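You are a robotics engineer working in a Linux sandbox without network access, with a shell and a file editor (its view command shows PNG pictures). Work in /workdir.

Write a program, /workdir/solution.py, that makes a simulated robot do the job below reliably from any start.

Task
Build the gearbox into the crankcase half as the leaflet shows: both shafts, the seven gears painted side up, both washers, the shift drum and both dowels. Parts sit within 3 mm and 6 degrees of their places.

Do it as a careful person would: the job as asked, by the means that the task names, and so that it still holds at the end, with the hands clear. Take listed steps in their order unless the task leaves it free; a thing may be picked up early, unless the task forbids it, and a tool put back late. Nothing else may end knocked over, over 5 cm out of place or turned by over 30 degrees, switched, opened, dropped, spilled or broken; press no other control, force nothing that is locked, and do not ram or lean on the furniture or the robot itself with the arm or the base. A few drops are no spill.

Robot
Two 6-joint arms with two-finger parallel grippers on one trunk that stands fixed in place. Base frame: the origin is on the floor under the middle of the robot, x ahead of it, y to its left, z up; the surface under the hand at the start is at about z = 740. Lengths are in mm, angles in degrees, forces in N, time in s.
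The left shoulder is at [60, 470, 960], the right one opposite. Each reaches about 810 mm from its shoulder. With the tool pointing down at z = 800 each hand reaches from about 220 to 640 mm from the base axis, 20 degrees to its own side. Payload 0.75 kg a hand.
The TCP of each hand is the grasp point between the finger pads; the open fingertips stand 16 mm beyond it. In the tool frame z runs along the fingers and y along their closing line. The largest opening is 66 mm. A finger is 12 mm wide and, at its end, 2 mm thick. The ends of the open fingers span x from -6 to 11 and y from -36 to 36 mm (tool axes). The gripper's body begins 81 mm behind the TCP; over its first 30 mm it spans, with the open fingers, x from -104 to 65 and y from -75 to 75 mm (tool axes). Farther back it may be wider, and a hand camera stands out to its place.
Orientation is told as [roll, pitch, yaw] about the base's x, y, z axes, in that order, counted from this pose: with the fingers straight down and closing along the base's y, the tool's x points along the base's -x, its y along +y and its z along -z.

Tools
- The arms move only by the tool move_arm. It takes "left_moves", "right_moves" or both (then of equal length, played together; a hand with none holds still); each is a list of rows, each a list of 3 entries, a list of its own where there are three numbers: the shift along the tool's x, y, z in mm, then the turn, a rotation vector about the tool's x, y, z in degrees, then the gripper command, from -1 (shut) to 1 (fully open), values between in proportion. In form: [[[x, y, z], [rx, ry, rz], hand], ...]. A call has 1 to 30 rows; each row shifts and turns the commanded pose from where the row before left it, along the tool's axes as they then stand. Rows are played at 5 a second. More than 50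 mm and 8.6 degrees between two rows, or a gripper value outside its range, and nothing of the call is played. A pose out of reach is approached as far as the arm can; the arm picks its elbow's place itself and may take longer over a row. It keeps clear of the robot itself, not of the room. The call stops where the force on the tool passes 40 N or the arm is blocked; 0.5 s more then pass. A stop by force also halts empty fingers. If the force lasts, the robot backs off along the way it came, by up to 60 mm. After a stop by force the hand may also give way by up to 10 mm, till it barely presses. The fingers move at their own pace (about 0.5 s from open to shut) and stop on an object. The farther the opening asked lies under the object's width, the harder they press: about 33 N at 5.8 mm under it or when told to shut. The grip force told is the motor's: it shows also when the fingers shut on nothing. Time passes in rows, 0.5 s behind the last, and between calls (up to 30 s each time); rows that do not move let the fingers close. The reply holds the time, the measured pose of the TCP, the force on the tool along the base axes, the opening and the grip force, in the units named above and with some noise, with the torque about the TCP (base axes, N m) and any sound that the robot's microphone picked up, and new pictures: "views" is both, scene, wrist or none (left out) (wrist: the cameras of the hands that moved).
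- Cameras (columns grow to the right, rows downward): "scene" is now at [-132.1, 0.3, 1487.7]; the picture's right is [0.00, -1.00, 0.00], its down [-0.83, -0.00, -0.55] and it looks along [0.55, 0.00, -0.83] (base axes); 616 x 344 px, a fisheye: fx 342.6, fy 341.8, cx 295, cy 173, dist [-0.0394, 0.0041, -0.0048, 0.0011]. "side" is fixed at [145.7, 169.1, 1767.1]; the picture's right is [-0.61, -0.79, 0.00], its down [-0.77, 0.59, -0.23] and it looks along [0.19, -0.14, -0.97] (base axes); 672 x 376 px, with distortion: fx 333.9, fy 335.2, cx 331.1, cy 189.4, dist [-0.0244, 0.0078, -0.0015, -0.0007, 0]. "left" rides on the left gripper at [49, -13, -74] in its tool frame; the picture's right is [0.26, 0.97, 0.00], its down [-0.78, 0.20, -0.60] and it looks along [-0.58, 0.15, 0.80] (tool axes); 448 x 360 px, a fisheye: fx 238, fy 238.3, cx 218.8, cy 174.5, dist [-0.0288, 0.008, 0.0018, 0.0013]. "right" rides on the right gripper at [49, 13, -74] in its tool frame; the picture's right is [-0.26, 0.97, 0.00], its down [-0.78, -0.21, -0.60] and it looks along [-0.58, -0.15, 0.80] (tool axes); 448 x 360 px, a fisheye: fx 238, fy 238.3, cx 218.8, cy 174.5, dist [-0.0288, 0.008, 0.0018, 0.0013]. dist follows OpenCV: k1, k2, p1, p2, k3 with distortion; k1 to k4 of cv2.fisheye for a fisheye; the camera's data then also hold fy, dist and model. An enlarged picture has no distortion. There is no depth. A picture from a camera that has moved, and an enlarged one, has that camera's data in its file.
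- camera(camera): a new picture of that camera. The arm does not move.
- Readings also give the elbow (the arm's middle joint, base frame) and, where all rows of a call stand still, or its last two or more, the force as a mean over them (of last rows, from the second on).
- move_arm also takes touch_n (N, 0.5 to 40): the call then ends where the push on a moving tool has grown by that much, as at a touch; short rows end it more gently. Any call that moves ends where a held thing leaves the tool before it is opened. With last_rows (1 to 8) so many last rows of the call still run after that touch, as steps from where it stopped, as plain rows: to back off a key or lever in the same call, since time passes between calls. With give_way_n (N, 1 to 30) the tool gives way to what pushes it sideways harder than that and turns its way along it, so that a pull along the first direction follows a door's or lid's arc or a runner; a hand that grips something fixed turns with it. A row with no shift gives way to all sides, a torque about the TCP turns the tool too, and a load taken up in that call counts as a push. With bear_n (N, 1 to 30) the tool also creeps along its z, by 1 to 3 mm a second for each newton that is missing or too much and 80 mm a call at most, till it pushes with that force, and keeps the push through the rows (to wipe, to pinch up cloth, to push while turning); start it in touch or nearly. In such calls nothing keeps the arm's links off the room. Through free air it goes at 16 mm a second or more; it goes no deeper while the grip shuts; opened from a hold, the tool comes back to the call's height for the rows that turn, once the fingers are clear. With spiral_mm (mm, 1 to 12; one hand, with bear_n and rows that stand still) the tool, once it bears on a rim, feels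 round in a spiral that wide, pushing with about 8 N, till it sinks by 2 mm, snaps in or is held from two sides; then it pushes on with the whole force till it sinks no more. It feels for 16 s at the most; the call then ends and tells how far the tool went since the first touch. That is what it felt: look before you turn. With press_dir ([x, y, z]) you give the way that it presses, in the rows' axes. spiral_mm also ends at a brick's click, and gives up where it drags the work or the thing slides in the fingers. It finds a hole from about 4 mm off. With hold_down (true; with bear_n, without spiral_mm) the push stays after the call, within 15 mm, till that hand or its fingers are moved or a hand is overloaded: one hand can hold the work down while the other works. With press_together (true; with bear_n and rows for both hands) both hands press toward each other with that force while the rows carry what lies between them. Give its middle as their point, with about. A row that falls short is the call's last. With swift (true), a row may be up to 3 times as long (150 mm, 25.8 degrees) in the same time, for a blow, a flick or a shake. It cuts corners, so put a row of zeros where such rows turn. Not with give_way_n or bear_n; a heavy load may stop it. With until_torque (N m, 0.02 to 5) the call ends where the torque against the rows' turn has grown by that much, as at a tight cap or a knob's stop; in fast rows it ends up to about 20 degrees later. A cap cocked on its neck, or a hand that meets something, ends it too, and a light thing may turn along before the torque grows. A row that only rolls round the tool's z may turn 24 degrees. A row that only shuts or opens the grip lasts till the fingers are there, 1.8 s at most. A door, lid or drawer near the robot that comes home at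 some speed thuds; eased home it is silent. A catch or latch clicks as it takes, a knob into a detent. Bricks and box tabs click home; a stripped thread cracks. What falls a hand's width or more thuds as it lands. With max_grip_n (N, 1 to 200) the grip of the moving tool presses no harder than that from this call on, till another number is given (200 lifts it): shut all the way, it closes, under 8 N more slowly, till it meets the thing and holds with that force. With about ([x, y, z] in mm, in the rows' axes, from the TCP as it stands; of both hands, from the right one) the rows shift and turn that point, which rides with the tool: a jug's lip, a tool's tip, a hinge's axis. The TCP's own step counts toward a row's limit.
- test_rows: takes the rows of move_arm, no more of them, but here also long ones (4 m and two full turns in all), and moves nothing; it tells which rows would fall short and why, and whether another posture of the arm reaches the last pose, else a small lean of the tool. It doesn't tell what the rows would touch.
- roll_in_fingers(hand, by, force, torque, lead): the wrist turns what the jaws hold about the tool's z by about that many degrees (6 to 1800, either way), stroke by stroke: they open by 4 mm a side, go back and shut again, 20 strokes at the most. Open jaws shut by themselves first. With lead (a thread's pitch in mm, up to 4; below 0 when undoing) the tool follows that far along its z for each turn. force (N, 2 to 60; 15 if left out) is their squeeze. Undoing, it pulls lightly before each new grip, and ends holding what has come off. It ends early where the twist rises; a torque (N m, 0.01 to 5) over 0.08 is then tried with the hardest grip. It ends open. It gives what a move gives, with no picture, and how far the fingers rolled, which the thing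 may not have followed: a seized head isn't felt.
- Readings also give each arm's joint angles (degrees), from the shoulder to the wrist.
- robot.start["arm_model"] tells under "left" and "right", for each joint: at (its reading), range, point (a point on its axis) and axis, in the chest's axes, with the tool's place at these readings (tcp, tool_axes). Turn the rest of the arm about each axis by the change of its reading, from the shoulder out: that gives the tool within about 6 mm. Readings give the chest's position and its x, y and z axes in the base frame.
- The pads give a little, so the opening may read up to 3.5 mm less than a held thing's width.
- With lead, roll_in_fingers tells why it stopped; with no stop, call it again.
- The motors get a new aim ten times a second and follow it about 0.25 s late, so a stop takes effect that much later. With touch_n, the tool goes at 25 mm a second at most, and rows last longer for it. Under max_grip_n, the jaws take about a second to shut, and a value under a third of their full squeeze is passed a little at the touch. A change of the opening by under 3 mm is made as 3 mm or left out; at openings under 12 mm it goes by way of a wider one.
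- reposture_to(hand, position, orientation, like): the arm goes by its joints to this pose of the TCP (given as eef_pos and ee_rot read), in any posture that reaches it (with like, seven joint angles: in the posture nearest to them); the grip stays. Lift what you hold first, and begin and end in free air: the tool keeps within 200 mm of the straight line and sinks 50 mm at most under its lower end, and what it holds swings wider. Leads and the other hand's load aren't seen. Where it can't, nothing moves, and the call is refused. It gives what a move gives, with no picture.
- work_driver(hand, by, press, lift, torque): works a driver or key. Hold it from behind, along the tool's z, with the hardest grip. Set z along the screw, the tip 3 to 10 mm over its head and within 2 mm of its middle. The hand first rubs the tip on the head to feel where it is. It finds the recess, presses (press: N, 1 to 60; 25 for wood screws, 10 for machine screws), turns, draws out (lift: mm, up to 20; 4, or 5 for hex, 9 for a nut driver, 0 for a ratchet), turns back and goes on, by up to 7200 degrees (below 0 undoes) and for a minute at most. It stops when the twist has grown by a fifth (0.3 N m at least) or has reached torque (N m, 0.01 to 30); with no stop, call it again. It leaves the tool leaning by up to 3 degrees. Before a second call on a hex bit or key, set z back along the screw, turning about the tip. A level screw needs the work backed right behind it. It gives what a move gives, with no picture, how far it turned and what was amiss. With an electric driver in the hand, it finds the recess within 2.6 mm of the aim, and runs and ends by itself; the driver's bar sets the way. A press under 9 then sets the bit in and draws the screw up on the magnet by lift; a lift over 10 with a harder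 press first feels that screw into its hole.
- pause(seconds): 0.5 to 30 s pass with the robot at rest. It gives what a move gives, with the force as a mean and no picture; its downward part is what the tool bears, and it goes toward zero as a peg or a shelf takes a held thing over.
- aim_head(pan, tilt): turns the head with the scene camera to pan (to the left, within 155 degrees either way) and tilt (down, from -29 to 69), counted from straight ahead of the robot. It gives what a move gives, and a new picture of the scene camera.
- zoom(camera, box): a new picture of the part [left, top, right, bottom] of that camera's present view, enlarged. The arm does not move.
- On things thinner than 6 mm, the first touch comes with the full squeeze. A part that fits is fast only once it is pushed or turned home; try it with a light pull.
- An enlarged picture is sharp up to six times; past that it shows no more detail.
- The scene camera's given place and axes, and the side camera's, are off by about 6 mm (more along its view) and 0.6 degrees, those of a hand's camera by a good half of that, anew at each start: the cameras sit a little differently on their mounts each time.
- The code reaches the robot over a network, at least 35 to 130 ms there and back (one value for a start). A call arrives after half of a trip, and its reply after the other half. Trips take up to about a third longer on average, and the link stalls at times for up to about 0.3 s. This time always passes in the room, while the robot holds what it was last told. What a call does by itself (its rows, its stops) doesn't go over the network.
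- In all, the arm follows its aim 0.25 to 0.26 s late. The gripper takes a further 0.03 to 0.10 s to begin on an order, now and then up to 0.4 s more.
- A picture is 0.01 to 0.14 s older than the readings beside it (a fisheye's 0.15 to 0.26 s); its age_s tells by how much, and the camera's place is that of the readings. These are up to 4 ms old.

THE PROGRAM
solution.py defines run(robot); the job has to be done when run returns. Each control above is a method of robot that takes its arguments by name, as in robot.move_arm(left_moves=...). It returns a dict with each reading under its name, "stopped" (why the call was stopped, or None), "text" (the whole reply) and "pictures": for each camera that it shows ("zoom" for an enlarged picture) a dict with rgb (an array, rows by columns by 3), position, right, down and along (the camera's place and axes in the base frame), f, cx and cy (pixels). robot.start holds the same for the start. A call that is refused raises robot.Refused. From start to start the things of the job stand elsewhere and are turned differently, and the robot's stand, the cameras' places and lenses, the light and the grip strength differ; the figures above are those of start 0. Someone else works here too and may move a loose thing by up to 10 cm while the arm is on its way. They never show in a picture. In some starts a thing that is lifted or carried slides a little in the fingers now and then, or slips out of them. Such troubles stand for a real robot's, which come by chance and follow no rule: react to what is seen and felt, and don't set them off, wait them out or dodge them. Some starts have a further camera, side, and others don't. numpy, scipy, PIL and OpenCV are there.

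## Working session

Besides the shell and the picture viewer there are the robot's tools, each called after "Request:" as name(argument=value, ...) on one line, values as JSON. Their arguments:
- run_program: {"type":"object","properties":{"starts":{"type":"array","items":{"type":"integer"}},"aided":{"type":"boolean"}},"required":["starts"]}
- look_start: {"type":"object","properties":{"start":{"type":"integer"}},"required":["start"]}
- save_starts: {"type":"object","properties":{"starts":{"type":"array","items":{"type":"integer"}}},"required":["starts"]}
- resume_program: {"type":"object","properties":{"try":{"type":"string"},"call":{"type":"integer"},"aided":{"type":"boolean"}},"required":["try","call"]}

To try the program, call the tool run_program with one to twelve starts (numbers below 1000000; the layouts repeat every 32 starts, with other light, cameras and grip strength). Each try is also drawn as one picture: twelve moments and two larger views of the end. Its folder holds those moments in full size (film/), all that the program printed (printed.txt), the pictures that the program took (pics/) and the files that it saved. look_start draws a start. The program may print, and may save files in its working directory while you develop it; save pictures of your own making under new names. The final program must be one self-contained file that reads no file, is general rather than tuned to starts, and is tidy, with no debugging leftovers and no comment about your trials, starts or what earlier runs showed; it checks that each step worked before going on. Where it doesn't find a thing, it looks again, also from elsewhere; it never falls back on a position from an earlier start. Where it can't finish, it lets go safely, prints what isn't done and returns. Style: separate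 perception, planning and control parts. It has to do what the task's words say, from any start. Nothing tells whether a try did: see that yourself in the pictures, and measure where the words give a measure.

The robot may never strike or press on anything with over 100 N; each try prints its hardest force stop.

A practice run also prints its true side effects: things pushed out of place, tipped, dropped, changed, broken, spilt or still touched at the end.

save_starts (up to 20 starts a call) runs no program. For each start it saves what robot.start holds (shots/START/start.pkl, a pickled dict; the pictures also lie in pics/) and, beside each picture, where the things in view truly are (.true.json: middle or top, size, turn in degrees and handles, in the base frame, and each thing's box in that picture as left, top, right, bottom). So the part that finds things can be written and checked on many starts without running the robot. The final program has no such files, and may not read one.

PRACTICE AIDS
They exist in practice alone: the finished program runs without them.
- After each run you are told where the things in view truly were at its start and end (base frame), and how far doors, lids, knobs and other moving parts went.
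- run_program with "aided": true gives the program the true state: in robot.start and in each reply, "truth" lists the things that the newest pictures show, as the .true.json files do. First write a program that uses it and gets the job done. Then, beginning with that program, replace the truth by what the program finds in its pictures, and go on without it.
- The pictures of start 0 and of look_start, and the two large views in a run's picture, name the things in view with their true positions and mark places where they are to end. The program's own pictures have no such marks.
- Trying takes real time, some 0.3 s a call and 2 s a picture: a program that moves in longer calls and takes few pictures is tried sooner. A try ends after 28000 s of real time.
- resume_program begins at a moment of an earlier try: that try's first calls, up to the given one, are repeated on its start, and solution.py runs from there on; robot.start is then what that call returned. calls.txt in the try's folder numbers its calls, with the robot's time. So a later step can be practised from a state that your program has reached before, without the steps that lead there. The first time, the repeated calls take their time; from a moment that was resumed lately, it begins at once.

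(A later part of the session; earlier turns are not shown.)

```bash
cd /workdir; cat src/60_job.py
```

```text
# ======================================================================================
# The job: looking round the workplace, and fitting the parts
# ======================================================================================

class Workplace:
    """The arms, the bench and the parts. It moves the arms about and keeps track of the parts."""

    def __init__(self, robot):
        self.robot = robot
        self.arms = {hand: Arm(robot, hand) for hand in SIDES}
        self.parts = gearbox()
        self.working = None
        self.snags = np.zeros((0, 3))
        self.hunches, self.letdowns = [], []
        self.looks = 0
        self.surroundings = self.bench = self.scene = self.scene_balance = None

    def relief(self, *without):
        """The bench with all parts but these, and with the places where the fingers have met something."""
        return self.bench.with_parts([part for part in self.parts if part not in without]).with_points(self.snags)

    def missing(self, shape=None):
        return [part for part in self.parts if part.pose is None and shape in (None, part.shape)]

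    def set_up(self):
        """Finds the crankcase, the leaflet and the parts, and learns where the arms truly are."""
        for arm in self.arms.values():
            arm.anchor()
            arm.follow([PARKED])
        base = self.find_bench()
        for arm in self.arms.values():
            arm.model = ArmModel(arm.hand, base, arm.stated_mount)
        unseen = self.scan_scene(False)
        for arm in self.arms.values():
            self.calibrate(arm)
        self.comb(self.low_places, 6, False, unseen)
        self.comb(self.low_places, 10, True)

    def find_bench(self):
        """Places the scene camera and the fixed things. Returns the base frame in the bench frame."""
        for pan, tilt in ((0, 52), (8, 46), (-8, 58)):
            picture = self.robot.aim_head(pan=pan, tilt=tilt)["pictures"]["scene"]
            base = find_case(View(picture, stated_pose(picture))).pose.inverse()
            self.scene = View(picture, base @ stated_pose(picture))
            zoomed = self.robot.zoom(camera="scene", box=box_round(self.scene, CASE_EDGES.points, 60))
            close = View(zoomed["pictures"]["zoom"], self.scene.pose)
            fit = locate_camera([close], stiffness(10, 10, 15, 0.7, 0.7, 0.7))
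            trace("case", fit.matched, fit.expected, base.inverse().p)
            if fit.share > 0.5:
                self.scene.pose = close.pose = fit.pose
                self.scene_balance = white_balance(close)
                self.scene.blockers = [Relief.of_surroundings(base, None).with_crankcase()]
                self.surroundings = Relief.of_surroundings(base, find_leaflet(self.scene).pose)
                self.bench = self.surroundings.with_crankcase()
                return base
        raise Trouble("the crankcase is not to be seen")

    def calibrate(self, arm):
        self.use(arm)
        for _ in range(12):
            self.travel(arm, survey_posture(arm.model, self.relief(), arm.q))
            view = self.look(arm)
            if len(arm.model.sightings) >= 7:
                arm.balance = arm.balance * white_balance(view)
                return
        raise Trouble(f"the {arm.hand} hand's camera does not find the crankcase")

    def use(self, arm):
        """Parks the arm that has been working, unless it is this one."""
        if self.working not in (None, arm):
            self.travel(self.working, PARKED)
        if arm and arm is not self.working:
            arm.anchor()
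        self.working = arm

    def travel(self, arm, q, part=None, held=None):
        points = gripper_points(arm.width)[::3]
        if part:
            points = np.vstack([points, held.apply(part.shape.hull)])
        postures = route(arm.model, self.relief(part), arm.q, q, points, arm.payload)
        if postures is None:
            raise Trouble("there is no free way")
        arm.follow(postures, pace=15 if part else 45, still=2)

    def look(self, arm, part=None):
        """A picture from the hand's camera. Where the crankcase shows in it, the arm learns from it."""
        view = arm.picture()
        view.blockers = [Fingers(arm.tool, arm.width), *self.parts]
        doubt = arm.model.doubt(arm.q)
        loose = stiffness(20, 20, 20, 5, 5, 5)
        if np.sqrt(np.diag(doubt)[3:]).max() > 0.4:
            fit = search_camera(view, loose)
        else:
            fit = locate_camera([view], np.linalg.inv(doubt))
            guess, view.pose = view.pose, fit.pose
            fit = locate_camera([view], loose, (2, 1.5))
            view.pose = guess
        trace("look", arm.hand, fit.matched, fit.expected, view.pose.change_to(fit.pose))
        if fit.matched > 50 and fit.share > 0.5:
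            arm.model.learn(arm.q, fit)
        view.pose = arm.model.camera(arm.q)
        view.blockers = [Fingers(arm.tool, arm.width), self.bench, *(p for p in self.parts if p is not part)]
        return view

    def close_up(self, arm, view, points):
        points = points[view.framed(points)]
        if len(points) == 0:
            return view
        close = arm.picture(box_round(view, points, 40))
        close.blockers = view.blockers
        return close

    def places(self, wanted):
        """The wanted ones of places all over the mat, at the height of a small part."""
        places = grid(np.arange(*MAT[:2], 10), np.arange(*MAT[2:], 10), [0])
        places[:, 2] = self.bench.height(places) + 12
        return places[wanted(places)]

    def view_of(self, points, frame, distance, slant):
        """An enlarged view that holds the frame, from where a hand's camera sees these points well."""
        self.looks += 1
        options = [(*lookout(arm.model, self.relief(), points, distance, slant, self.looks), arm)
                   for arm in self.arms.values()]
        _, q, arm = min(options, key=lambda option: option[0] + (option[2] is not self.working))
        if q is None:
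            return None
        self.use(arm)
        self.travel(arm, q)
        return self.close_up(arm, self.look(arm), frame)

    def identify(self, views, wanted, tumbled):
        """Gives the missing parts the poses in which these views show them.

        Where parts may have tumbled there is more to mistake for them, so each sighting gets a close look."""
        for shape in (COUNTERSHAFT, MAIN_SHAFT, *GEARS.values(), DRUM, WASHER, DOWEL):
            for sighting in search(views, self.parts, shape, wanted, tumbled)[:4] if self.missing(shape) else []:
                for part in self.missing(shape)[:1]:
                    if tumbled and sighting.merit > least_merit(shape) - 0.13:
                        self.inspect(part, sighting.pose)
                    elif sighting.merit > least_merit(shape):
                        part.pose = sighting.pose
                        trace("found", part.name, part.pose.p, part.pose.axis)

    def inspect(self, part, pose):
        """Takes a close look at a pose that the part may have. What shows there is kept as a hunch."""
        def near(places):
            return norm(places[..., :2] - middle[:2], axis=-1) < 15

        shape, middle = part.shape, pose.apply(part.shape.middle)
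        if sum(near(hunch.pose.apply(shape.middle)) for owner, hunch in self.hunches if owner is part) > 1:
            return
        hull = pose.apply(shape.hull[::3])
        view = self.view_of(hull[hull[:, 2] > middle[2]], middle + (hull - middle) * 1.2 + circle(len(hull)) * 10, 200, 28)
        found = search([view], self.parts, shape, near, True) if view else []
        hunch = found[0] if found else Sighting(pose, 0.0)
        hunch.merit -= 0.1 * sum(near(place) for owner, place in self.letdowns if owner is shape)
        self.hunches.append((part, hunch))
        trace("inspected", part.name, middle, round(hunch.merit, 2), hunch.pose.apply(shape.middle), hunch.pose.axis)
        show(part, view, hunch.pose, balance=self.working.balance) if view else None
        if hunch.merit > least_merit(shape) + 0.05:
            part.pose = hunch.pose

    def open_places(self, places):
        return self.surroundings.height(places, 3) <= MAT_Z

    def low_places(self, places):
        return self.open_places(places) & (self.bench.height(places, -2) < RACK_Z + 2)

    def scan_scene(self, tumbled):
        """Looks for the missing parts with the scene camera. Returns the places that it cannot see."""
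        self.use(None)
        views = []
        for corner in grid([-213, -10], [-360, -141, 79], [MAT_Z]):
            box = box_round(self.scene, corner + grid([0, 205], [0, 219], [0, 50]), 40)
            picture = self.robot.zoom(camera="scene", box=box)["pictures"]["zoom"]
            views.append(View(picture, self.scene.pose, self.scene_balance, [self.bench, *self.parts]))
        self.identify(views, self.low_places, tumbled)
        places = self.places(self.low_places)
        return places[~np.any([view.sees(places - UP * 10) for view in views], 0)]

    def comb(self, wanted, looks, tumbled, places=None):
        """Looks at the wanted places, or just at these of them, with the hands' cameras till no part is missing."""
        places = self.places(wanted) if places is None else places
        for _ in range(looks):
            if not self.missing() or len(places) == 0:
                return
            near = norm(places[:, None, :2] - places[:, :2], axis=2) < 85
            near = near[near.sum(1).argmax()]
            trace("comb", places[near].mean(0), len(places), near.sum())
            view = self.view_of(places[near][::4], places[near].mean(0) + circle(12) * 105, 250, 12)
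            if view:
                self.identify([view], wanted, tumbled)
            places = places[~view.sees(places) if view else ~near]

    def best_hunch(self, part, leniency):
        """The likeliest pose that close looks have given for the part, if it falls short by no more than this."""
        hunches = [hunch for owner, hunch in self.hunches if owner is part]
        best = max(hunches, key=lambda hunch: hunch.merit, default=None)
        return best.pose if best and best.merit > least_merit(part.shape) - leniency else None

    def find_again(self, part):
        """Looks for a part that is not where it was: in the seats near there, round about, and then everywhere."""
        def nearby(places):
            return self.open_places(places) & (norm(places[..., :2] - last_seen[:2], axis=-1) < 125)

        last_seen = CASE_MIDDLE if part.last_seen is None else part.last_seen
        self.hunches = []
        for seat in sorted(open_seats(self.parts, part.shape), key=lambda seat: norm(seat.pose.p - last_seen)):
            if part.pose is None and norm((seat.pose.p - last_seen)[:2]) < 30:
                self.inspect(part, seat.pose)
        self.comb(nearby, 4, True)
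        if part.pose is None and not self.best_hunch(part, 0):
            self.comb(self.low_places, 4, True, self.scan_scene(True))
        if not self.best_hunch(part, 0.05):
            self.comb(self.open_places, 8, True)
        part.pose = part.pose or self.best_hunch(part, 0.2)
        if part.pose is None:
            raise Hopeless("it is nowhere to be seen")
        for twin in self.parts:
            if twin.shape is part.shape and not twin.fitted and twin.seat.holds(part.pose):
                part.pose, twin.pose, twin.fitted = twin.pose, part.pose, True
                trace("found seated", twin.name)
                return

    def measure(self, arm, part):
        """Measures a loose part from close by. Tells whether it is there."""
        view = self.look(arm, part)
        first = measure_resting([view], part.shape, settled(self.relief(part), part.shape, part.pose), 12)
        close = self.close_up(arm, view, first.pose.apply(part.shape.hull))
        fit = measure_resting([close], part.shape, first.pose, 1.5)
        trace("measure", part.name, first.matched, first.expected, fit.matched, fit.expected, round(likeness(close, part.shape, fit.pose), 2), fit.pose.p, fit.pose.axis, "moved", fit.pose.p - part.pose.p)
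        show(part, close, fit.pose)
        there = merit(close, part.shape, fit) > 0.38 or fit.share > 0.65 or merit(view, part.shape, first) > 0.52
        if there:
            part.pose = fit.pose
        return there

    def measure_held(self, arm, part, held):
        """The pose in the tool's frame of the part that the arm holds; None if it cannot be made out."""
        shape, part.pose = part.shape, arm.tool @ held
        view = self.look(arm, part)
        tool, guess = arm.tool, arm.tool @ held
        sunk = [guess.raised(-depth) for depth in ((0, 16, 32) if shape.length > 50 else (0,))]
        starts = [start for pose in sunk for start in slid_poses(view, shape, tool, pose, 9, range(-36, 37, 12))]
        rough = measure_held(view, shape, tool, guess, starts).pose
        close = self.close_up(arm, view, np.vstack([guess.apply(shape.hull), rough.apply(shape.hull)]))
        starts = [start for pose in (guess, rough) for start in slid_poses(close, shape, tool, pose, 2.5)]
        fit = measure_held(close, shape, tool, guess, starts)
        if fit.share < 0.7:
            slid = [guess.shifted(tool.R @ shift) for shift in grid([-5, 0, 5], [0], [-5, 0, 5])]
            slid += [guess.raised(-depth) for depth in range(10, 41, 5) if shape.length > 50]
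            starts = [start for pose in slid for start in slid_poses(close, shape, tool, pose, 2.5, range(-24, 25, 12))]
            fit = measure_held(close, shape, tool, guess, [fit.pose, *starts])
        if fit.share > 0.5:
            off_middle = tool.local(fit.pose.along(fit.pose.local(tool.apply(PINCH))[2]))[1]
            arm.model.fingers = arm.model.fingers.shifted([0, 0.6 * off_middle, 0])
        now = arm.tool.inverse() @ fit.pose
        trace("held", part.name, fit.matched, fit.expected, "shift", now.p - held.p, "turn", turn_vector(swing(held.axis, now.axis)), "w", arm.width)
        show(part, close, fit.pose, tool=tool, guess=guess, width=arm.width, balance=arm.balance)
        return now if fit.share > 0.25 else None

    def measure_seated(self, arm, part, seat):
        """Measures a part that was left in this seat. Tells whether it is there."""
        view = self.look(arm, part)
        close = self.close_up(arm, view, seat.pose.apply(part.shape.hull))
        fit = measure_seated([close], part.shape, seat)
        trace("seated", part.name, fit.matched, fit.expected, round(likeness(close, part.shape, fit.pose), 2), fit.pose.p - seat.pose.p, fit.pose.axis)
        show(part, close, fit.pose)
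        part.pose = fit.pose
        return fit.share > 0.25


class Fitter:
    """Takes the parts up and fits them, one after the other."""
    CARRIES, TROUBLES = 12, 6  # the most for one part

    def __init__(self, workplace):
        self.place = workplace
        self.parts = workplace.parts
        self.models = [arm.model for arm in workplace.arms.values()]

    def loose(self):
        return [part for part in self.parts if part.pose is not None and not part.fitted]

    def plan_for(self, part, pose, seat, *without):
        others = [other for other in self.loose() if other not in (part, *without)]
        if any(other.is_over(part.shape, place) for other in others for place in (pose, seat.pose)):
            return None
        return plan_carry(self.models, self.place.relief(part, *without), part.shape, pose, seat)

    def neighbours(self, part):
        """The loose parts near this one or near its seat, the nearest first."""
        def gap(other):
            return min(norm((other.middle - place)[:2]) for place in (part.middle, part.seat.pose.p)) - other.shape.length / 2

        return sorted((other for other in self.loose() if other is not part and gap(other) < 100), key=gap)

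    def plan(self, part):
        """The next carry towards fitting this part, and what it moves: the part, or one that is in the way.

        Of two like parts, the handier one is taken."""
        twins = [twin for twin in self.loose() if twin.shape is part.shape]
        options = [(twin, pose) for twin in twins for pose in like_poses(part.shape, twin.pose)]
        plans = [(self.plan_for(twin, pose, part.seat), twin, pose) for twin, pose in options]
        carry, twin, pose = min(plans, key=lambda plan: cost_of(plan[0]))
        twin.pose = part.pose
        part.pose = pose
        if carry is None or carry.take.cost + carry.take.grasp.cost > 2.5:
            for other in self.neighbours(part)[:3]:
                gain = min(cost_of(carry), 99) - cost_of(self.plan_for(part, part.pose, part.seat, other))
                clearing = gain > 2 and plan_clearing(self.models, self.place.relief(other), other, part.middle, gain - 1)
                if clearing:
                    trace("plan clearing", other.name, round(gain, 1), round(clearing.cost, 1), clearing.seat.pose.p)
                    return other, clearing
        if carry is None and len(self.place.snags):
            self.place.snags = self.place.snags[:0]
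            return self.plan(part)
        if carry is None:
            self.place.letdowns.append((part.shape, part.middle))
            part.last_seen, part.pose = part.middle, None
            raise Trouble("there is no way to take it")
        trace("plan", part.name, carry.take.model.hand, round(carry.take.cost, 1), round(carry.leave.cost, 1), "lean", round(angle_between(carry.take.tool.axis, -UP)), round(angle_between(carry.leave.tool.axis, -UP)), carry.take.grasp.grip.height, carry.take.grasp.roll, "" if carry.seat is part.seat else ("via", carry.seat.pose.p))
        return part, carry

    def approach(self, arm, part, stance):
        """Brings the open hand over the part and measures it there. Returns the stance that suits it then."""
        arm.opening = OPEN
        for _ in range(3):
            over = stance.tool.raised(height_over_pinch(part.pose, stance.grasp) + HOVER)
            self.place.travel(arm, arm.model.joints(over))
            if not self.place.measure(arm, part):
                self.place.letdowns.append((part.shape, part.middle))
                raise Lost("it is not where it was seen")
            planned = stance.tool
            stance = pick_stance(arm.model, self.place.relief(part), part.pose, stance.grasp, planned)
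            if stance is None:
                raise Trouble("it cannot be taken as planned")
            if norm(planned.change_to(stance.tool)[3:]) < 15:
                break
        return stance

    def take(self, arm, part, stance):
        """Grips the part and draws it out of what it stands in. Returns the grasp that came of it."""
        stance = self.approach(arm, part, stance)
        aim, grasp, top = stance.tool, stance.grasp, height_over_pinch(part.pose, stance.grasp)
        arm.opening = stance.opening
        arm.settle(aim.raised(top + 16), PINCH, 1.8, 6)
        if top > 12:
            arm.go_straight(aim.raised(10))
        arm.settle(aim.raised(6), PINCH, 0.9, 4)
        if grasp.grip.ledge is not None:
            left = arm.slide(aim.raised(-4), PINCH, 2.5, 6.5, 0.9) - 4
            arm.ease()
        else:
            left = arm.slide(aim, PINCH, 4, 6, 0.9)
        trace("at part", round(left, 1), arm.miss(aim, PINCH), arm.force)
        if left > 4:
            tips = gripper_points(stance.opening)
            self.place.snags = np.vstack([self.place.snags, arm.tool.apply(tips[tips[:, 2] > FINGERTIP - 1])])
            raise Lost("the fingers met something on their way down")
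        arm.grip(0)
        trace("gripped", arm.width, arm.miss(aim, PINCH), arm.force)
        if not -4 < arm.width - grasp.grip.width < 1.5:
            arm.grip(stance.opening)
            self.place.letdowns.append((part.shape, part.middle))
            raise Lost("the fingers did not close on it")
        arm.held_width, arm.payload = arm.width, part.shape.weight
        self.place.snags, self.place.letdowns = self.place.snags[:0], []
        height = grasp.held.local(PINCH)[2]
        free = [0, 1, 0] if abs(grasp.held.axis[1]) > 0.5 else [1, 0, 1]
        middle, axis = arm.tool.local(part.pose.along(height)), unit(part.pose.axis @ arm.tool.R * free)
        held = Pose(middle * [1, 0, 1] - axis * height, swing(grasp.held.axis, axis) @ grasp.held.R)
        sunk = self.place.relief(part).height(part.pose.p) - part.pose.p[2]
        if sunk > 5 and part.pose.axis[2] > 0.95:
            arm.slide(arm.tool.raised(sunk + 1), held.p, 6, 22, 1.5, 0.5)
        return Grasp(part.shape, grasp.grip, held)

    def bring(self, arm, part, grasp, stance, seat):
        """Carries the part over the seat and measures how it sits in the fingers.

        Returns the stance that suits that."""
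        relief = self.place.relief(part)
        if seat.carrier:
            top = seat.carrier.pose.along(seat.carrier.shape.length)
            seat = Seat(Pose((*top[:2], seat.pose.p[2])), seat.mouth, seat.carrier)
        for attempt in range(3):
            hover = 22 + 8 * (part.shape.length > 50) + 12 * (attempt == 2)
            over = stance.tool.raised(seat.mouth - (stance.tool @ grasp.held).p[2] + hover)
            self.place.travel(arm, arm.model.joints(over), part, grasp.held)
            matters = seat.depth or (part.shape.slender and seat.pose.axis[2] > 0.5)
            held = self.place.measure_held(arm, part, grasp.held) if matters else grasp.held
            if held is None:
                continue
            grasp.held = held
            planned, stance = stance.tool, seat_stance(arm.model, relief, seat, grasp, stance.tool)
            if stance is None:
                raise Misheld("it sits badly in the fingers")
            trace("replanned", round(stance.cost, 1), planned.change_to(stance.tool))
            if norm(planned.change_to(stance.tool)[3:]) < 8 or attempt == 2:
                return stance
        raise Misheld("it cannot be made out in the fingers")

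    def insert(self, arm, part, stance, seat, feel):
        """Lowers the part into its seat. If it does not go in at once, it may feel for the way."""
        aim, held = stance.tool, stance.grasp.held
        foot, depth = held.p, seat.mouth - (aim @ held).p[2]
        arm.settle(aim.raised(depth + 11), foot, 2.0, 5)
        if seat.depth == 0:
            arm.settle(aim.raised(5), foot, 3, 3)
            arm.slide(aim.raised(-2), foot, 2.5, 7, 0.9, 1.5)
        else:
            entered = arm.enter(aim.raised(depth), foot, 0.9 if seat.carrier else 0.5)
            trace("entered", 0 if entered else 9, arm.miss(aim.raised(depth), foot), arm.force)
            if not entered and feel:
                arm.feel_in(3, 6)
                now, miss = self.place.measure_held(arm, part, held), arm.miss(aim.raised(depth), foot)
                entered = now and angle_between(now.axis, held.axis) < 8 and miss[2] > 2.5 and norm(miss[:2]) < 5
            if not entered:
                raise Trouble("it does not find its way in")
            left = arm.slide(aim, foot, 12 if seat.carrier else 4, 11, 2 if seat.carrier else 1, 0.7)
            trace("down", round(left, 1), arm.miss(aim, foot), arm.force)
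            if left > max(3.5, depth - 8):
                raise Trouble("it does not go in")
        if arm.force[2] + arm.payload > 4:
            arm.ease()

    def let_go(self, arm, part, stance, seat):
        """Opens the hand, draws it off, and looks whether the part has stayed in its seat."""
        arm.grip(stance.opening)
        part.pose = seat.pose
        top = max(seat.mouth, seat.pose.apply(part.shape.hull)[:, 2].max())
        arm.rise(top - arm.tool.apply(PINCH)[2] + 25)
        arm.grip(OPEN)
        if seat is not part.seat:
            return
        if not self.place.measure_seated(arm, part, seat):
            raise Lost("it is not in its seat")
        part.fitted = part.pose.p[2] < seat.pose.p[2] + 3

    def deliver(self, arm, part, grasp, stance, seat):
        """Leaves the part that the arm holds in a seat."""
        for tries_left in (3, 2, 1, 0):
            try:
                stance = self.bring(arm, part, grasp, stance, seat)
                self.insert(arm, part, stance, seat, tries_left < 2)
                break
            except Trouble as trouble:
                trace("TROUBLE holding", trouble)
                if arm.held_width is not None:
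                    arm.rise(15)
                if arm.held_width is None or not tries_left or isinstance(trouble, Misheld):
                    raise
        self.let_go(arm, part, stance, seat)

    def set_aside(self, arm, part, grasp):
        """Puts the part that the arm holds down in a free place, to be taken anew."""
        relief = self.place.relief(part)
        for tilt in (0, 90):
            options = [(seat_stance(arm.model, relief, seat, grasp), seat) for seat in spare_seats(relief, part.shape, tilt)]
            stance, seat = min(options, key=lambda option: cost_of(option[0]), default=(None, None))
            if stance:
                self.place.travel(arm, arm.model.joints(stance.tool.raised(seat.depth + 22)), part, grasp.held)
                self.insert(arm, part, stance, seat, True)
                self.let_go(arm, part, stance, seat)
                return

    def carry(self, part, plan):
        """Carries out a plan. If it goes wrong, the hand is taken away empty, and a lost part is looked for."""
        arm = self.place.arms[plan.take.model.hand]
        try:
            self.place.use(arm)
            grasp = self.take(arm, part, plan.take)
            try:
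                self.deliver(arm, part, grasp, plan.leave, plan.seat)
            finally:
                if arm.held_width is not None:
                    self.set_aside(arm, part, grasp)
        except Trouble as trouble:
            if isinstance(trouble, (Lost, Halted)) or arm.held_width is not None:
                part.last_seen, part.pose = arm.tool.apply(PINCH), None
            self.withdraw(arm)
            raise

    def withdraw(self, arm):
        """Takes the hand up and away after a step that failed."""
        if arm.opening == 0:
            arm.grip(min(OPEN, arm.width + 8))
        arm.rise(max(20, TRAVEL_Z + FINGERTIP - arm.tool.p[2]))
        arm.grip(OPEN)

    def install(self, part):
        """Tries till the part is seen in its seat. Tells whether it is."""
        troubles = 0
        for _ in range(self.CARRIES):
            try:
                for lost in self.place.missing():
                    if lost is part or lost.last_seen is not None:
                        self.place.find_again(lost)
                if not part.fitted:
                    self.carry(*self.plan(part))
            except Trouble as trouble:
                print(f"{part.name}: {trouble}")
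                trace("TROUBLE", part.name, trouble)
                troubles += self.TROUBLES if isinstance(trouble, Hopeless) else 1
            if part.fitted or troubles >= self.TROUBLES:
                break
        return part.fitted


def main(robot):
    workplace = Workplace(robot)
    try:
        workplace.set_up()
        fitter = Fitter(workplace)
        for part in workplace.parts:
            if not fitter.install(part):
                break
        workplace.use(None)
    except Trouble as trouble:
        print(f"Stopped: {trouble}")
    undone = [part.name for part in workplace.parts if not part.fitted]
    print("Not fitted: " + ", ".join(undone) if undone else "The gearbox is built.")
```

```bash
cd /workdir; cat src/00_head.py src/50_control.py
```

```text
"""Builds the gearbox into the crankcase half, in the order of the leaflet.

The file has six parts: geometry, models, perception, planning, control and the job itself.
Lengths are in mm and angles in degrees. Unless a name says otherwise, places are given in the
bench frame: its origin lies under the main shaft's bearing, z is the height above the floor,
and the countershaft's bearing lies towards -y.
"""
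import math
from dataclasses import dataclass, replace
from functools import lru_cache
from itertools import product

import cv2
import numpy as np
from scipy.ndimage import gaussian_filter1d
from scipy.spatial import ConvexHull
from scipy.spatial.transform import Rotation

# ======================================================================================
# Control
# ======================================================================================

ALL_JOINTS, SHOULDER_ALONE = np.ones(6), np.eye(6)[1]


class Trouble(Exception):
    """A step did not work out."""


class Halted(Trouble):
    """The robot ended a move before its last row."""


class Lost(Trouble):
    """The part is not where it should be."""


class Misheld(Trouble):
    """The part cannot be fitted as it sits in the fingers."""


class Hopeless(Trouble):
    """Another try would change nothing."""


class Arm:
    """One arm. It brings the true tool where it is wanted, though the joints are soft and stick.

    A joint rests at its command less a lead: its sag, its friction against the way it moves,
    and a bias, which is measured in free air."""
    SAG = np.array([0, 0.122, 0.063, 0.367, 0.278, 0])
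    FRICTION = np.array([0.14, 0.42, 0.24, 0.12, 0.15, 0.16])
    FRICTION_BY_LOAD = np.array([0, 0.05, 0, 0, 0, 0])

    def __init__(self, robot, hand):
        self.robot, self.hand = robot, hand
        self.take(robot.start)
        self.command, self.bias, self.side = self.q, np.zeros(6), np.zeros(6)
        self.opening = OPEN
        self.held_width, self.payload = None, 0.0
        self.balance = np.ones(3)
        self.stated_mount = self.reading.inverse() @ stated_pose(robot.start["pictures"][hand])
        self.model = ArmModel(hand, Pose(), self.stated_mount)

    def take(self, reply):
        R = Rotation.from_euler("xyz", reply[self.hand + "_ee_rot"], degrees=True).as_matrix()
        self.reading = Pose(reply[self.hand + "_eef_pos"], R @ FINGERS_DOWN)
        self.q = inverse(self.hand, self.reading)
        self.angles = list(reply[self.hand + "_joint angles"])
        self.width = reply[self.hand + "_width"]
        self.force = np.array(reply[self.hand + "_wrist_force"])

    @property
    def tool(self):
        return self.model.tool(self.q)

    def lead(self, q, side):
        load, levers = gravity_loads(self.hand, q)
        burden = self.payload * levers * 1000 * RAD / JOINT_STIFFNESS
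        return self.bias - self.SAG * load - burden + side * (self.FRICTION + self.FRICTION_BY_LOAD * np.abs(load))

    def anchor(self):
        """Makes the present pose the commanded one, for where the robot has chosen its own."""
        self.take(self.robot.pause(seconds=0.5))
        turn_angles = Rotation.from_matrix(self.reading.R @ FINGERS_DOWN).as_euler("xyz", degrees=True)
        self.command, self.side, self.bias = self.q, np.zeros(6), np.zeros(6)
        try:
            self.take(self.robot.reposture_to(hand=self.hand, position=self.reading.p.tolist(),
                                              orientation=turn_angles.tolist(), like=self.angles))
        except self.robot.Refused:
            pass

    def play_rows(self, steps, **options):
        grip = float(np.clip(2 * self.opening / OPEN - 1, -1, 1))
        rows = [[step.p.tolist(), turn_vector(step.R).tolist(), grip] for step in steps]
        reply = self.robot.move_arm(**{self.hand + "_moves": rows}, **options)
        self.take(reply)
        return reply

    def check_hold(self):
        if self.held_width is not None and self.width < min(self.held_width - 5, self.held_width / 2):
            self.held_width, self.payload = None, 0.0
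            raise Lost("it left the fingers")

    def send(self, commands, **options):
        """Commands these postures, one row each."""
        for first in range(0, len(commands), 30):
            batch = commands[first:first + 30]
            poses = [forward(self.hand, q)[0] for q in [self.command] + batch]
            reply = self.play_rows([a.inverse() @ b for a, b in zip(poses, poses[1:])], **options)
            self.command = batch[-1]
            if reply["stopped"] or "out of reach" in reply["text"]:
                self.anchor()
                self.check_hold()
                raise Halted(reply["stopped"] or "a pose was out of reach")
            self.check_hold()

    def rows_between(self, start, end, pace):
        """Postures from one to another that lie near enough together to be rows."""
        count = 1
        while True:
            postures = np.linspace(start, end, count + 1)
            poses = [forward(self.hand, q)[0] for q in postures]
            steps = np.array([a.change_to(b) for a, b in zip(poses, poses[1:])])
            excess = max(norm(steps[:, :3], axis=1).max() / pace, norm(steps[:, 3:], axis=1).max() / 8)
            if excess <= 1:
                return list(postures[1:])
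            count = max(count + 1, int(count * excess))

    def follow(self, postures, pace=40.0, still=0, push=None):
        """Goes through these postures. Without a push on the commands it is taken to be in free air."""
        commands, before = [self.command], self.q
        extra = np.zeros(6) if push is None else push
        if np.abs(postures[-1] - self.q).max() > 15:
            self.bias *= 0.3
        for q in postures:
            side = np.clip((q - before) / 0.04, -1, 1)
            if abs(side[1] - self.side[1]) > 0.7 and abs(side[1]) == 1:
                commands += self.rows_between(commands[-1], before + self.lead(before, side) + extra, 40)
            commands += self.rows_between(commands[-1], q + self.lead(q, side) + extra, pace)
            before, self.side = q, side
        self.send(commands[1:] + commands[-1:] * still)
        if push is None:
            self.bias += 0.55 * np.abs(self.side) * np.clip(before - self.q, -1, 1)

    def correction(self, aim, point, height_matters, leeway, trifle=0.0):
        """The joints' change that brings a point of the tool to where the aim has it.

        A turn within the leeway is left. The shoulder sticks most, so it is not raised by a
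        trifle; the other joints make up for it."""
        tool = self.tool
        miss = np.concatenate([aim.apply(point) - tool.apply(point), turn_vector(aim.R @ tool.R.T)])
        miss[3:] *= np.clip(1 - leeway / (norm(miss[3:]) + 1e-6), 0, 1)
        weights = np.array([10, 10, height_matters, 2.5, 2.5, 1.0])
        J = self.model.jacobian(self.q, tool.apply(point)) * weights[:, None]
        damping = np.full(6, 0.3)
        move = np.linalg.solve(J.T @ J + np.diag(damping), J.T @ (miss * weights))
        if -trifle < move[1] < trifle / 3:
            damping[1] = 1e6
            move = np.linalg.solve(J.T @ J + np.diag(damping), J.T @ (miss * weights))
        return move

    def miss(self, aim, point):
        return aim.apply(point) - self.tool.apply(point)

    def settle(self, aim, point, sideways, height, rounds=5, slant=UP):
        """Brings a point of the tool to where the aim has it, or near there on a slanting line, in free air."""
        for _ in range(rounds):
            left = self.miss(aim, point)[2]
            goal = aim.shifted(-slant * left) if abs(left) < height else aim
            if norm(self.miss(goal, point)) < sideways and angle_between(aim.axis, self.tool.axis) < 1.0:
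                break
            self.follow([self.q + self.correction(goal, point, 1.5 / height, 0.4, 0.4)], pace=25)

    def slide(self, aim, point, step, force, near=0.7, play=0.0, joints=ALL_JOINTS):
        """Takes a point of the tool up or down till it is near the aim, a step at a time.

        A sideways miss within the play is left, so that a hole or a shaft can guide the part.
        It gives up where it is stuck and pushes with this force. Returns the height that is left."""
        way, push, stuck = np.sign(self.miss(aim, point)[2]), 0.0, 0
        for _ in range(60):
            miss = self.miss(aim, point)
            left, pressure = way * miss[2], -way * (self.force[2] + self.payload)
            if left < near or (stuck > 1 and pressure > force) or pressure > force + 8 or stuck > 7:
                break
            rise = self.model.jacobian(self.q, self.tool.apply(point))[2] * joints
            yielding = (rise**2 / JOINT_STIFFNESS).sum()
            stride = min(left, step, yielding * (4 if pressure > force - 2 else 16))
            excused = miss * [1, 1, 0] * min(1, play / (norm(miss[:2]) + 1e-6))
            move = self.correction(aim.raised(-way * (left - stride)).shifted(-excused), point, 6, 1.2)
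            if not joints.all():
                move = way * stride * rise / (rise @ rise)
            self.follow([self.q + move], 8, push=way * push * rise / JOINT_STIFFNESS)
            lag = stride - (left - way * self.miss(aim, point)[2])
            stuck = stuck + 1 if lag > 0.6 * stride else 0
            push = max(-1.0, push + 0.6 * lag / yielding + 0.8 * (stuck > 1))
        return way * self.miss(aim, point)[2]

    def enter(self, mouth, point, tolerance):
        """Takes a point of the tool down through where the pose `mouth` has it. Tells whether it got through.

        Joints that move together stick and start unevenly. So the shoulder alone makes the last
        stretch, on an arc that is laid through the mouth beforehand."""
        arc = self.model.jacobian(self.q, mouth.apply(point))[:3, 1]
        slant = arc / arc[2]
        self.slide(mouth.shifted(slant * 4), point, 3, 8, 1.5)
        self.settle(mouth.shifted(slant * 4), point, tolerance, 2.5, 5, slant)
        trace("over mouth", self.miss(mouth, point) - (slant - UP) * self.miss(mouth, point)[2])
        return self.slide(mouth.raised(-4), point, 3, 9, 1.2, joints=SHOULDER_ALONE) < 1.5

    def feel_in(self, width, force):
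        """Lets the robot bear down and feel round for a hole."""
        reply = self.play_rows([Pose()], bear_n=force, spiral_mm=width, press_dir=(-UP @ self.tool.R).tolist())
        trace("felt", self.tool.p, [line for line in reply["text"].split("\n") if not line.startswith(("left", "right", "chest", "head"))])
        self.anchor()
        trace("anchored", self.tool.p)
        self.check_hold()

    def ease(self):
        """Takes the push off."""
        self.follow([self.q], push=np.zeros(6))

    def go_straight(self, goal, pace=25.0):
        postures = straight(self.model, self.tool, goal, 12)
        if postures is None:
            raise Trouble("the way is out of reach")
        self.follow(postures, pace)

    def rise(self, height):
        self.go_straight(lifted(self.model, self.tool, self.tool.p[2] + height) or self.tool)

    def grip(self, opening, force=200):
        self.opening, self.held_width, self.payload = opening, None, 0.0
        self.send([self.command] * 2, max_grip_n=force)

    def picture(self, box=None):
        """A view from the hand's camera, placed by the arm's model."""
        if box is None:
            picture = self.robot.camera(camera=self.hand)["pictures"][self.hand]
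        else:
            picture = self.robot.zoom(camera=self.hand, box=box)["pictures"]["zoom"]
        self.reading = stated_pose(picture) @ self.stated_mount.inverse()
        self.q = inverse(self.hand, self.reading)
        return View(picture, self.model.camera(self.q), self.balance)
```

```bash
cd /workdir; cat src/40_planning.py
```

```text
# ======================================================================================
# Planning
# ======================================================================================

HOVER = 40.0
TRAVEL_Z = 845.0  # above any loose part
CARRY_Z = 815.0  # above the small ones and the crankcase
STEEPEST = 2.0
PARKED = np.array([-15.0, -28.0, 120.0, 0.0, 88.0, 0.0])
TILTS = (0, 7, -7, 14, -14, 20, -20, 26, -26, 32, -32, 38, -36, 44, -42, 50, -48, 56, -56)
LYING_TILTS = (70, -70, 90, -90, 108, -108, 120, -120, 130, -130)
SPINS = Pose(np.zeros((72, 3)), np.array([about_z(angle) for angle in range(0, 360, 5)]))
CROWDING = {0: 7.0, 1.5: 3.0, 3: 1.0, 6: 0.25, 10: 0.08, 18: 0.0}  # cost of each clearance
AWKWARD = 1.5  # ways to take a part that cost this much more are tried only where the usual ones are poor


@dataclass
class Grasp:
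    """A way to hold a part: its pose in the tool's frame, and how bad that is.

    The part is taken up with the closing line tipped by `roll`; it rights itself in the grip."""
    shape: Shape
    grip: Grip
    held: Pose
    cost: float = 0.0
    roll: float = 0.0


@dataclass
class Stance:
    """A pose of the tool at a part, the opening to come or go with, and how bad they are."""
    model: ArmModel
    grasp: Grasp
    tool: Pose
    opening: float
    cost: float


@dataclass
class Carry:
    """A plan to take a part up and to leave it in a seat. onward is the cost of what is left to do then."""
    take: Stance
    leave: Stance
    seat: Seat
    onward: float = 0.0

    @property
    def cost(self):
        return self.take.grasp.cost + self.take.cost + self.leave.cost + self.onward


def cost_of(option):
    return option.cost if option else np.inf


def tip_depth(tilt):
    """How far the lowest corner of a fingertip lies under the pinch."""
    return (FINGERTIP - PINCH[2]) * math.cos(tilt * RAD) + 5.8 * abs(math.sin(tilt * RAD))


def grasps(shape, tilts):
    """The ways to hold a part with the tool at one of these tilts to its axis."""
    for tilt, grip in product(tilts, shape.grips):
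        R = tool_turn(0, tilt).T
        if grip.ledge is None:
            held = Pose(PINCH - R[:, 2] * max(grip.height, tip_depth(tilt) + 1.2), R)
            cost = grip.cost
        else:
            held = Pose(PINCH - R[:, 2] * (grip.ledge + tip_depth(tilt)) + [np.clip(tilt / 5, -3, 3), 0, 0], R)
            cost = grip.cost + (tilt / 20) ** 2
        if not shape.contains(held.local(HOUSING_POINTS), 6).any():
            yield Grasp(shape, grip, held, cost)
            for offset in (-3, 3) * (shape is DOWEL):
                yield Grasp(shape, grip, held.shifted([offset, 0, 0]), cost + AWKWARD)
            for roll in (-20, -10, 10, 20):
                if grip.ledge is None and not shape.length > 50 and grip.width * abs(roll) * RAD < 7.5 - grip.cost:
                    yield Grasp(shape, grip, held, cost + AWKWARD + (roll / 14) ** 2, roll)


def usual_grasps(shape, pose):
    """The ways to hold a part that has this pose. A dowel that lies in a tight place can be taken by its ends."""
    lying = resting_tilt(shape, pose) == 90
    by_ends = [Grasp(shape, Grip(10, 20), Pose(PINCH + [0, 10, rise], turn([90, 0, 0])), 3 + rise) for rise in (1, 3)]
    return [*grasps(shape, TILTS + LYING_TILTS * lying), *by_ends * (lying and shape is DOWEL)]


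def gripper_clearance(relief, tool, opening, width):
    points = gripper_points(opening, width)
    return relief.clearance(tool.apply(points), np.clip((FINGERTIP - 6 - points[:, 2]) / 40, 0, 1))


def strain(q):
    """A cost that grows towards the joints' limits."""
    cramped = np.maximum(0, 1 - np.minimum(q - JOINT_LOW, JOINT_HIGH - q) / 16)
    stretched = np.maximum(0, 52 - q[..., 2]) / 22
    return (cramped**2).sum(-1) * 1.2 + stretched**2 + (q[..., 3] / 90) ** 2 + (q[..., 5] / 300) ** 2


def tools_round(pose, held):
    """The tool's poses all round the axis of a part that has this pose and is held like this."""
    level = np.cross(UP, pose.axis)
    level = pose.R.T @ (level if norm(level) > 0.05 else [0, 1, 0])
    closing = held.R[1]
    spin = (math.atan2(level[1], level[0]) - math.atan2(closing[1], closing[0])) / RAD
    return pose @ Pose(R=about_z(spin)) @ SPINS @ held.inverse()


def best_stance(model, relief, grasp, tools, rise, gaps, near):
    """The best of these poses of the tool for an arm. It must also reach `rise` higher.

    gaps are the openings to try, on each side. near is a pose that it should not turn far from."""
    lean, roll = np.arccos(np.clip(-tools.axis[:, 2], -1, 1)) / RAD, np.abs(tools.R[:, 2, 1])
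    tools, lean, roll = (values[(lean < 63) & (roll < 0.6)] for values in (tools, lean, roll))
    if len(lean) == 0:
        return None
    postures = np.array([model.joints(tools.raised(height)) for height in (0, rise)])
    costs = strain(postures).mean(0) + (lean / 34) ** 2 + 4 * roll
    if near:
        costs += np.minimum(1, Rotation.from_matrix(tools.R @ near.R.T).magnitude() / RAD / 30)
    usable = np.flatnonzero(within_limits(postures, 1.5).all(0))
    best = None
    for k, (rank, gap) in product(usable[np.argsort(costs[usable])], enumerate(gaps)):
        cost, opening = costs[k] + 0.4 * rank, min(OPEN, grasp.grip.width + 2 * gap)
        if cost < cost_of(best):
            cost += CROWDING.get(gripper_clearance(relief, tools[k], opening, grasp.grip.width), np.inf)
            if cost < cost_of(best):
                best = Stance(model, grasp, tools[k], opening, cost)
    return best


def height_over_pinch(pose, grasp):
    """How far a part that has this pose and is held like this stands above the pinch."""
    return max(0, pose.apply(grasp.shape.hull)[:, 2].max() - pose.apply(grasp.held.local(PINCH))[2])


def pick_stance(model, relief, pose, grasp, near=None):
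    """The best stance for taking a part up. The fingertips stay above what the part rests on."""
    rolled = Pose(PINCH, turn([grasp.roll, 0, 0])) @ Pose(-PINCH)
    tools = tools_round(pose, grasp.held) @ rolled
    if grasp.grip.ledge is None:
        tips = grid([-3.3, 8.3], np.array([-1, 1]) * (grasp.grip.width / 2 + 6), [FINGERTIP])
        lowest = tools.p[:, 2] + (tools.R[:, 2] @ tips.T).min(1)
        tools = tools.raised(np.clip(pose.apply(grasp.shape.hull)[:, 2].min() + 1 - lowest, 0, 4.5))
    gaps = [gap + abs(grasp.roll) / 10 for gap in grasp.grip.gaps]
    stance = best_stance(model, relief, grasp, tools, height_over_pinch(pose, grasp) + HOVER, gaps, near)
    if stance and grasp.shape is WASHER and pose.axis[2] > 0.99 and relief.height(pose.p, -10) > pose.p[2] - 2:
        stance.cost += (angle_between(stance.tool.axis, -UP) / 5) ** 2
    return stance


def seat_stance(model, relief, seat, grasp, near=None):
    """The best stance for leaving a part in a seat.

    It may be let go of a little above its place, or on its way down a shaft. A washer may go on at a slant."""
    if seat.carrier:
        drops = {drop: drop / 20 for drop in (0, 4, 10, 20, 35, 50) if drop <= seat.depth - 10}
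    else:
        drops = {0: 0, 2: 1, 4: 3} if seat.depth else {0: 0, 2: 1, 4: 3, 10: 15}
    slants = (0, 7, -7, 14, -14) if grasp.shape is WASHER else (0,)
    gaps = (3,) if seat.depth or grasp.shape is WASHER else (6, 3)
    best = None
    for extra, drop, slant in sorted((drops[d] + (s / 12) ** 2, d, s) for d, s in product(drops, slants)):
        if extra < cost_of(best):
            tools = tools_round(seat.pose.raised(drop), Pose(grasp.held.p, about_y(slant) @ grasp.held.R))
            stance = best_stance(model, relief, grasp, tools, seat.depth - drop + 25, gaps, near)
            if cost_of(stance) + extra < cost_of(best):
                best = replace(stance, cost=stance.cost + extra)
    return best


def ranked(stances):
    return sorted(filter(None, stances), key=lambda stance: stance.cost + stance.grasp.cost)


def cheapest(stances, complete, limit):
    """The cheapest carry, under a limit, that complete(stance) makes of one of these ranked stances."""
    best = None
    for stance in stances:
        if stance.cost + stance.grasp.cost < min(limit, cost_of(best)):
            carry = complete(stance)
            if carry.take and carry.leave and carry.cost < min(limit, cost_of(best)):
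                best = carry
    return best


def like_poses(shape, pose):
    """The poses that come to the same: either end of a lying dowel may be its top."""
    return [pose] + [shape.end_for_end(pose)] * bool(shape is DOWEL and abs(pose.axis[2]) < 0.7)


def resting_tilt(shape, pose):
    """The tilt at which a part that has this pose is best put down."""
    return 90 if shape.slender and abs(pose.axis[2]) < 0.7 else 0


def spare_seats(relief, shape, tilt):
    """Free places where a part can be put down at this tilt, the nearest to the case first."""
    if shape.length > 50 and tilt == 0:
        return free_holes(relief, shape)
    places, free = grid(np.arange(-185, 200, 11), np.arange(-280, 270, 15), [MAT_Z]), []
    for R in leanings([tilt]):
        hull = (shape.hull[::5] - shape.middle) @ R.T
        under = places[:, None] + hull
        inside = (under[..., 0].min(1) > MAT[0] + 30) & (under[..., 1].max(1) < MAT[3] - 30)
        for place in places[inside & (relief.height(under, 18) <= MAT_Z).all(1)]:
            free.append(Pose(place - R @ shape.middle - UP * hull[:, 2].min(), R))
    nearness = [-norm(pose.apply(shape.middle) - CASE_MIDDLE) for pose in free]
    ends = np.array([[*pose.apply(shape.middle), *pose.axis * 80] for pose in free])
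    return [Seat(free[k], free[k].p[2]) for k in distinct_best(nearness, ends, 55 if tilt == 90 else 28, 150)]


def plan_aside(takes, relief, seats, onward, limit=np.inf):
    """The cheapest carry from one of these ranked stances to one of these seats.

    onward(pose, limit) tells the cost of what is left to do with the part in that pose."""
    best = None
    for seat in seats if takes else []:
        limit, least = min(limit, cost_of(best) - 0.5), takes[0].cost + takes[0].grasp.cost
        rest = onward(seat.pose, limit - least)
        if least + rest < limit:
            best = cheapest(takes, lambda s: Carry(s, seat_stance(s.model, relief, seat, s.grasp), seat, rest),
                            limit) or best
    return best


def plan_carry(models, relief, shape, pose, seat):
    """The next carry on a part's way to its seat: straight there, or to where another grasp can take over."""
    def straight_there(start, limit):
        return cheapest(leaves, lambda s: Carry(pick_stance(s.model, relief, start, s.grasp), s, seat), limit)

    def by_relay(start, limit):
        return 1.5 + cost_of(straight_there(start, min(limit - 1.5, fair_cost() + (12 if awkward else 4))))

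    def fair_cost():
        return leaves[0].cost + 4 * bool(resting_tilt(shape, pose))

    if not shape.slender and pose.axis[2] < 0.35:
        return plan_righting(models, relief, shape, pose)
    options, leaves, takes, best = list(product(models, usual_grasps(shape, pose))), [], [], None
    for awkward in (False, True):
        batch = [(model, grasp) for model, grasp in options if (grasp.cost >= AWKWARD) == awkward]
        leaves = ranked(leaves + [seat_stance(model, relief, seat, grasp) for model, grasp in batch
                                  if not grasp.grip.ledge])
        if not leaves:
            continue
        best = straight_there(pose, cost_of(best)) or best
        if cost_of(best) > fair_cost() + 2.5:
            takes = ranked(takes + [pick_stance(model, relief, pose, grasp) for model, grasp in batch])
            for tilt in {0, resting_tilt(shape, pose)}:
                able = [take for take in takes if abs(angle_between(take.grasp.held.axis, -UP) - tilt) < 60]
                best = plan_aside(able[:30], relief, spare_seats(relief, shape, tilt), by_relay, cost_of(best)) or best
        if cost_of(best) < fair_cost() + 4:
            break
    return best


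def plan_righting(models, relief, shape, pose):
    """The next carry for a gear that is not painted side up: it is stood on its edge, and then laid down."""
    def takes(start, goal, most_lean):
        tilt = angle_between(start.axis, UP)
        tilts = [t for t in range(-174, 181, 6) if max(abs(abs(t) - tilt), abs(abs(t) - goal)) < most_lean]
        usual = [grasp for grasp in grasps(shape, tilts) if grasp.cost == 0]
        return ranked(pick_stance(model, relief, start, grasp) for model, grasp in product(models, usual))

    def onward(start, limit):
        tilt = round(angle_between(start.axis, UP))
        return tilt / 8 + (tilt / 8 < limit and min(map(cost_of, takes(start, max(0, tilt - 90), 50)), default=np.inf))

    best = None
    for goal in (0, 90, 180):
        best = plan_aside(takes(pose, goal, 57), relief, spare_seats(relief, shape, goal), onward, cost_of(best)) or best
    return best


def plan_clearing(models, relief, part, clear_of, limit):
    """A carry that takes this part well away from a place; None if there is none under the limit."""
    options = product(models, usual_grasps(part.shape, part.pose))
    takes = ranked(pick_stance(model, relief, part.pose, grasp) for model, grasp in options)
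    seats = spare_seats(relief, part.shape, resting_tilt(part.shape, part.pose))
    away = [seat for seat in seats if norm((seat.pose.apply(part.shape.middle) - clear_of)[:2]) > 80]
    return plan_aside(takes[:30], relief, away, lambda *_: 0, limit)


def straight(model, start, end, step=20.0):
    """Postures along a straight line of the tool, without the first; None if one is out of reach."""
    change = start.change_to(end)
    count = int(max(norm(change[:3]) / step, norm(change[3:]) / 5)) + 1
    postures = [model.joints(start.towards(end, (k + 1) / count)) for k in range(count)]
    return postures if within_limits(np.array(postures)).all() else None


def lifted(model, tool, level):
    """The tool's pose at a height of at least `level`, drawn in as far as reach demands."""
    inward = unit((model.foot.p - tool.p) * [1, 1, 0])
    for retreat in range(0, 130, 10):
        pose = tool.raised(max(0, level - tool.p[2])).shifted(inward * retreat)
        if within_limits(model.joints(pose)):
            return pose
    return None


def drawn_in(model, relief, q, points, weight):
    """Postures from q on in which elbow and wrist alone bring a load so near that the shoulder can raise it."""
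    def torque(posture):
        own, levers = gravity_loads(model.hand, posture)
        return abs(own[1] + weight * levers[1])

    def free(posture):
        placed = model.tool(posture).apply(points)
        return within_limits(posture) and (placed[:, 2] > relief.height(placed, 10) + 5).all()

    if torque(q) < SHOULDER_TORQUE:
        return [q]
    postures = [q, q + np.array([0, 0, -1, 0, 1, 0]) * np.clip(q[2] - JOINT_LOW[2] - 3, 0, 20)]
    while torque(postures[-1]) > SHOULDER_TORQUE - 0.6 and free(postures[-1] + [0, 0, 0, 0, 4, 0]):
        postures.append(postures[-1] + [0, 0, 0, 0, 4, 0])
    return postures


def route(model, relief, q_start, q_end, points, weight):
    """Postures that take the tool up, across and down, clear of everything; None if there are none.

    points are those of the gripper and of what it holds, in the tool's frame. A hand that bears
    a weight stays as low as it can, so that nothing falls far."""
    def least_height(pose):
        placed = pose.apply(points)
        floor = np.maximum(relief.height(placed, 18) + 18, CARRY_Z if weight else TRAVEL_Z)
        return pose.p[2] + (floor - placed[:, 2]).max()

    far = norm((model.tool(q_end).p - model.tool(q_start).p)[:2]) > 60
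    *first, q_start = drawn_in(model, relief, q_start, points, weight) if far else [q_start]
    count = int(np.abs((q_end - q_start) * [1, 1, 1, 0.4, 0.4, 0.25]).max() / 1.5) + 2
    way = [model.tool(q) for q in np.linspace(q_start, q_end, count)]
    start, end = way[0], way[-1]
    places = np.array([pose.p[:2] for pose in way])
    ramps = norm(places[:, None] - places, axis=2) * STEEPEST
    heights = np.array([pose.p[2] for pose in way])
    if weight:
        heights[1:-1] = 0
    across = way
    for _ in range(5):
        heights = (np.maximum(heights, [least_height(pose) for pose in across]) - ramps).max(1)
        across = [lifted(model, pose.raised(min(0, z - pose.p[2])), z) for pose, z in zip(way, heights)]
        if None in across:
            return None
        if all(pose.p[2] > least_height(pose) - 1 for pose in across):
            up, down = straight(model, start, across[0], 30), straight(model, end, across[-1], 30)
            if up is None or down is None:
                return None
            postures = [*first, q_start, *up, *(model.joints(pose) for pose in across), *down[::-1], q_end]
            return thinned(postures)[1:]
    return None


def thinned(postures):
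    """These postures without those that lie on the way between the others anyhow."""
    offsets = (np.array(postures) - postures[0]) * [1, 1, 1, 0.4, 0.4, 0.15]
    shares = np.clip(offsets @ offsets[-1] / (offsets[-1] @ offsets[-1] + 1e-9), 0, 1)
    strays = norm(offsets - shares[:, None] * offsets[-1], axis=1)
    worst = int(strays.argmax())
    if strays[worst] < 0.25:
        return [postures[0], postures[-1]]
    return thinned(postures[:worst + 1])[:-1] + thinned(postures[worst:])


def viewpoints(model, relief, target, distance, seed):
    """Postures from which the hand's camera sees the target from about this far."""
    rng, points = np.random.default_rng(seed), gripper_points(OPEN)[::7]
    for _ in range(500):
        gaze = unit(circle(360)[rng.integers(360)] * rng.uniform(0, 1) - UP)
        R = swing(-UP, gaze) @ about_z(rng.uniform(0, 360)) @ FINGERS_DOWN @ about_y(rng.uniform(5, 20))
        tool = Pose(target - gaze * distance * rng.uniform(0.8, 1.2) - R @ model.mount.p, R)
        q = model.joints(tool)
        if within_limits(q, 8) and abs(q[3]) < 70:
            placed = tool.apply(points)
            if (placed[:, 2] > np.maximum(relief.height(placed, 18) + 35, CARRY_Z)).all():
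                yield q


def survey_posture(model, relief, q_now):
    """The posture near at hand from which a picture of the crankcase tells most about the arm."""
    def gain(q):
        H = model.sensitivity(q) / model.SCATTER[:, None]
        return np.linalg.slogdet(np.eye(6) + H @ model.covariance @ H.T)[1] - np.abs(q - q_now).max() / 200

    postures = viewpoints(model, relief, CASE_MIDDLE, 260, len(model.sightings))
    return max((q for q in postures if model.tool(q).p[2] > 925), key=gain)


def lookout(model, relief, points, distance, slant, seed):
    """The cost of the best posture for a look down on these points at about this slant, and that posture."""
    def cost(q):
        eye = model.camera(q).p
        return ((angle_between(eye - target, UP) - slant) / 15) ** 2 + strain(q) + 6 * relief.hides(points, eye).mean()

    target = points.mean(0)
    options = [(cost(q), q) for q in viewpoints(model, relief, target, distance, seed)]
    return min(options, key=lambda option: option[0], default=(np.inf, None))
```

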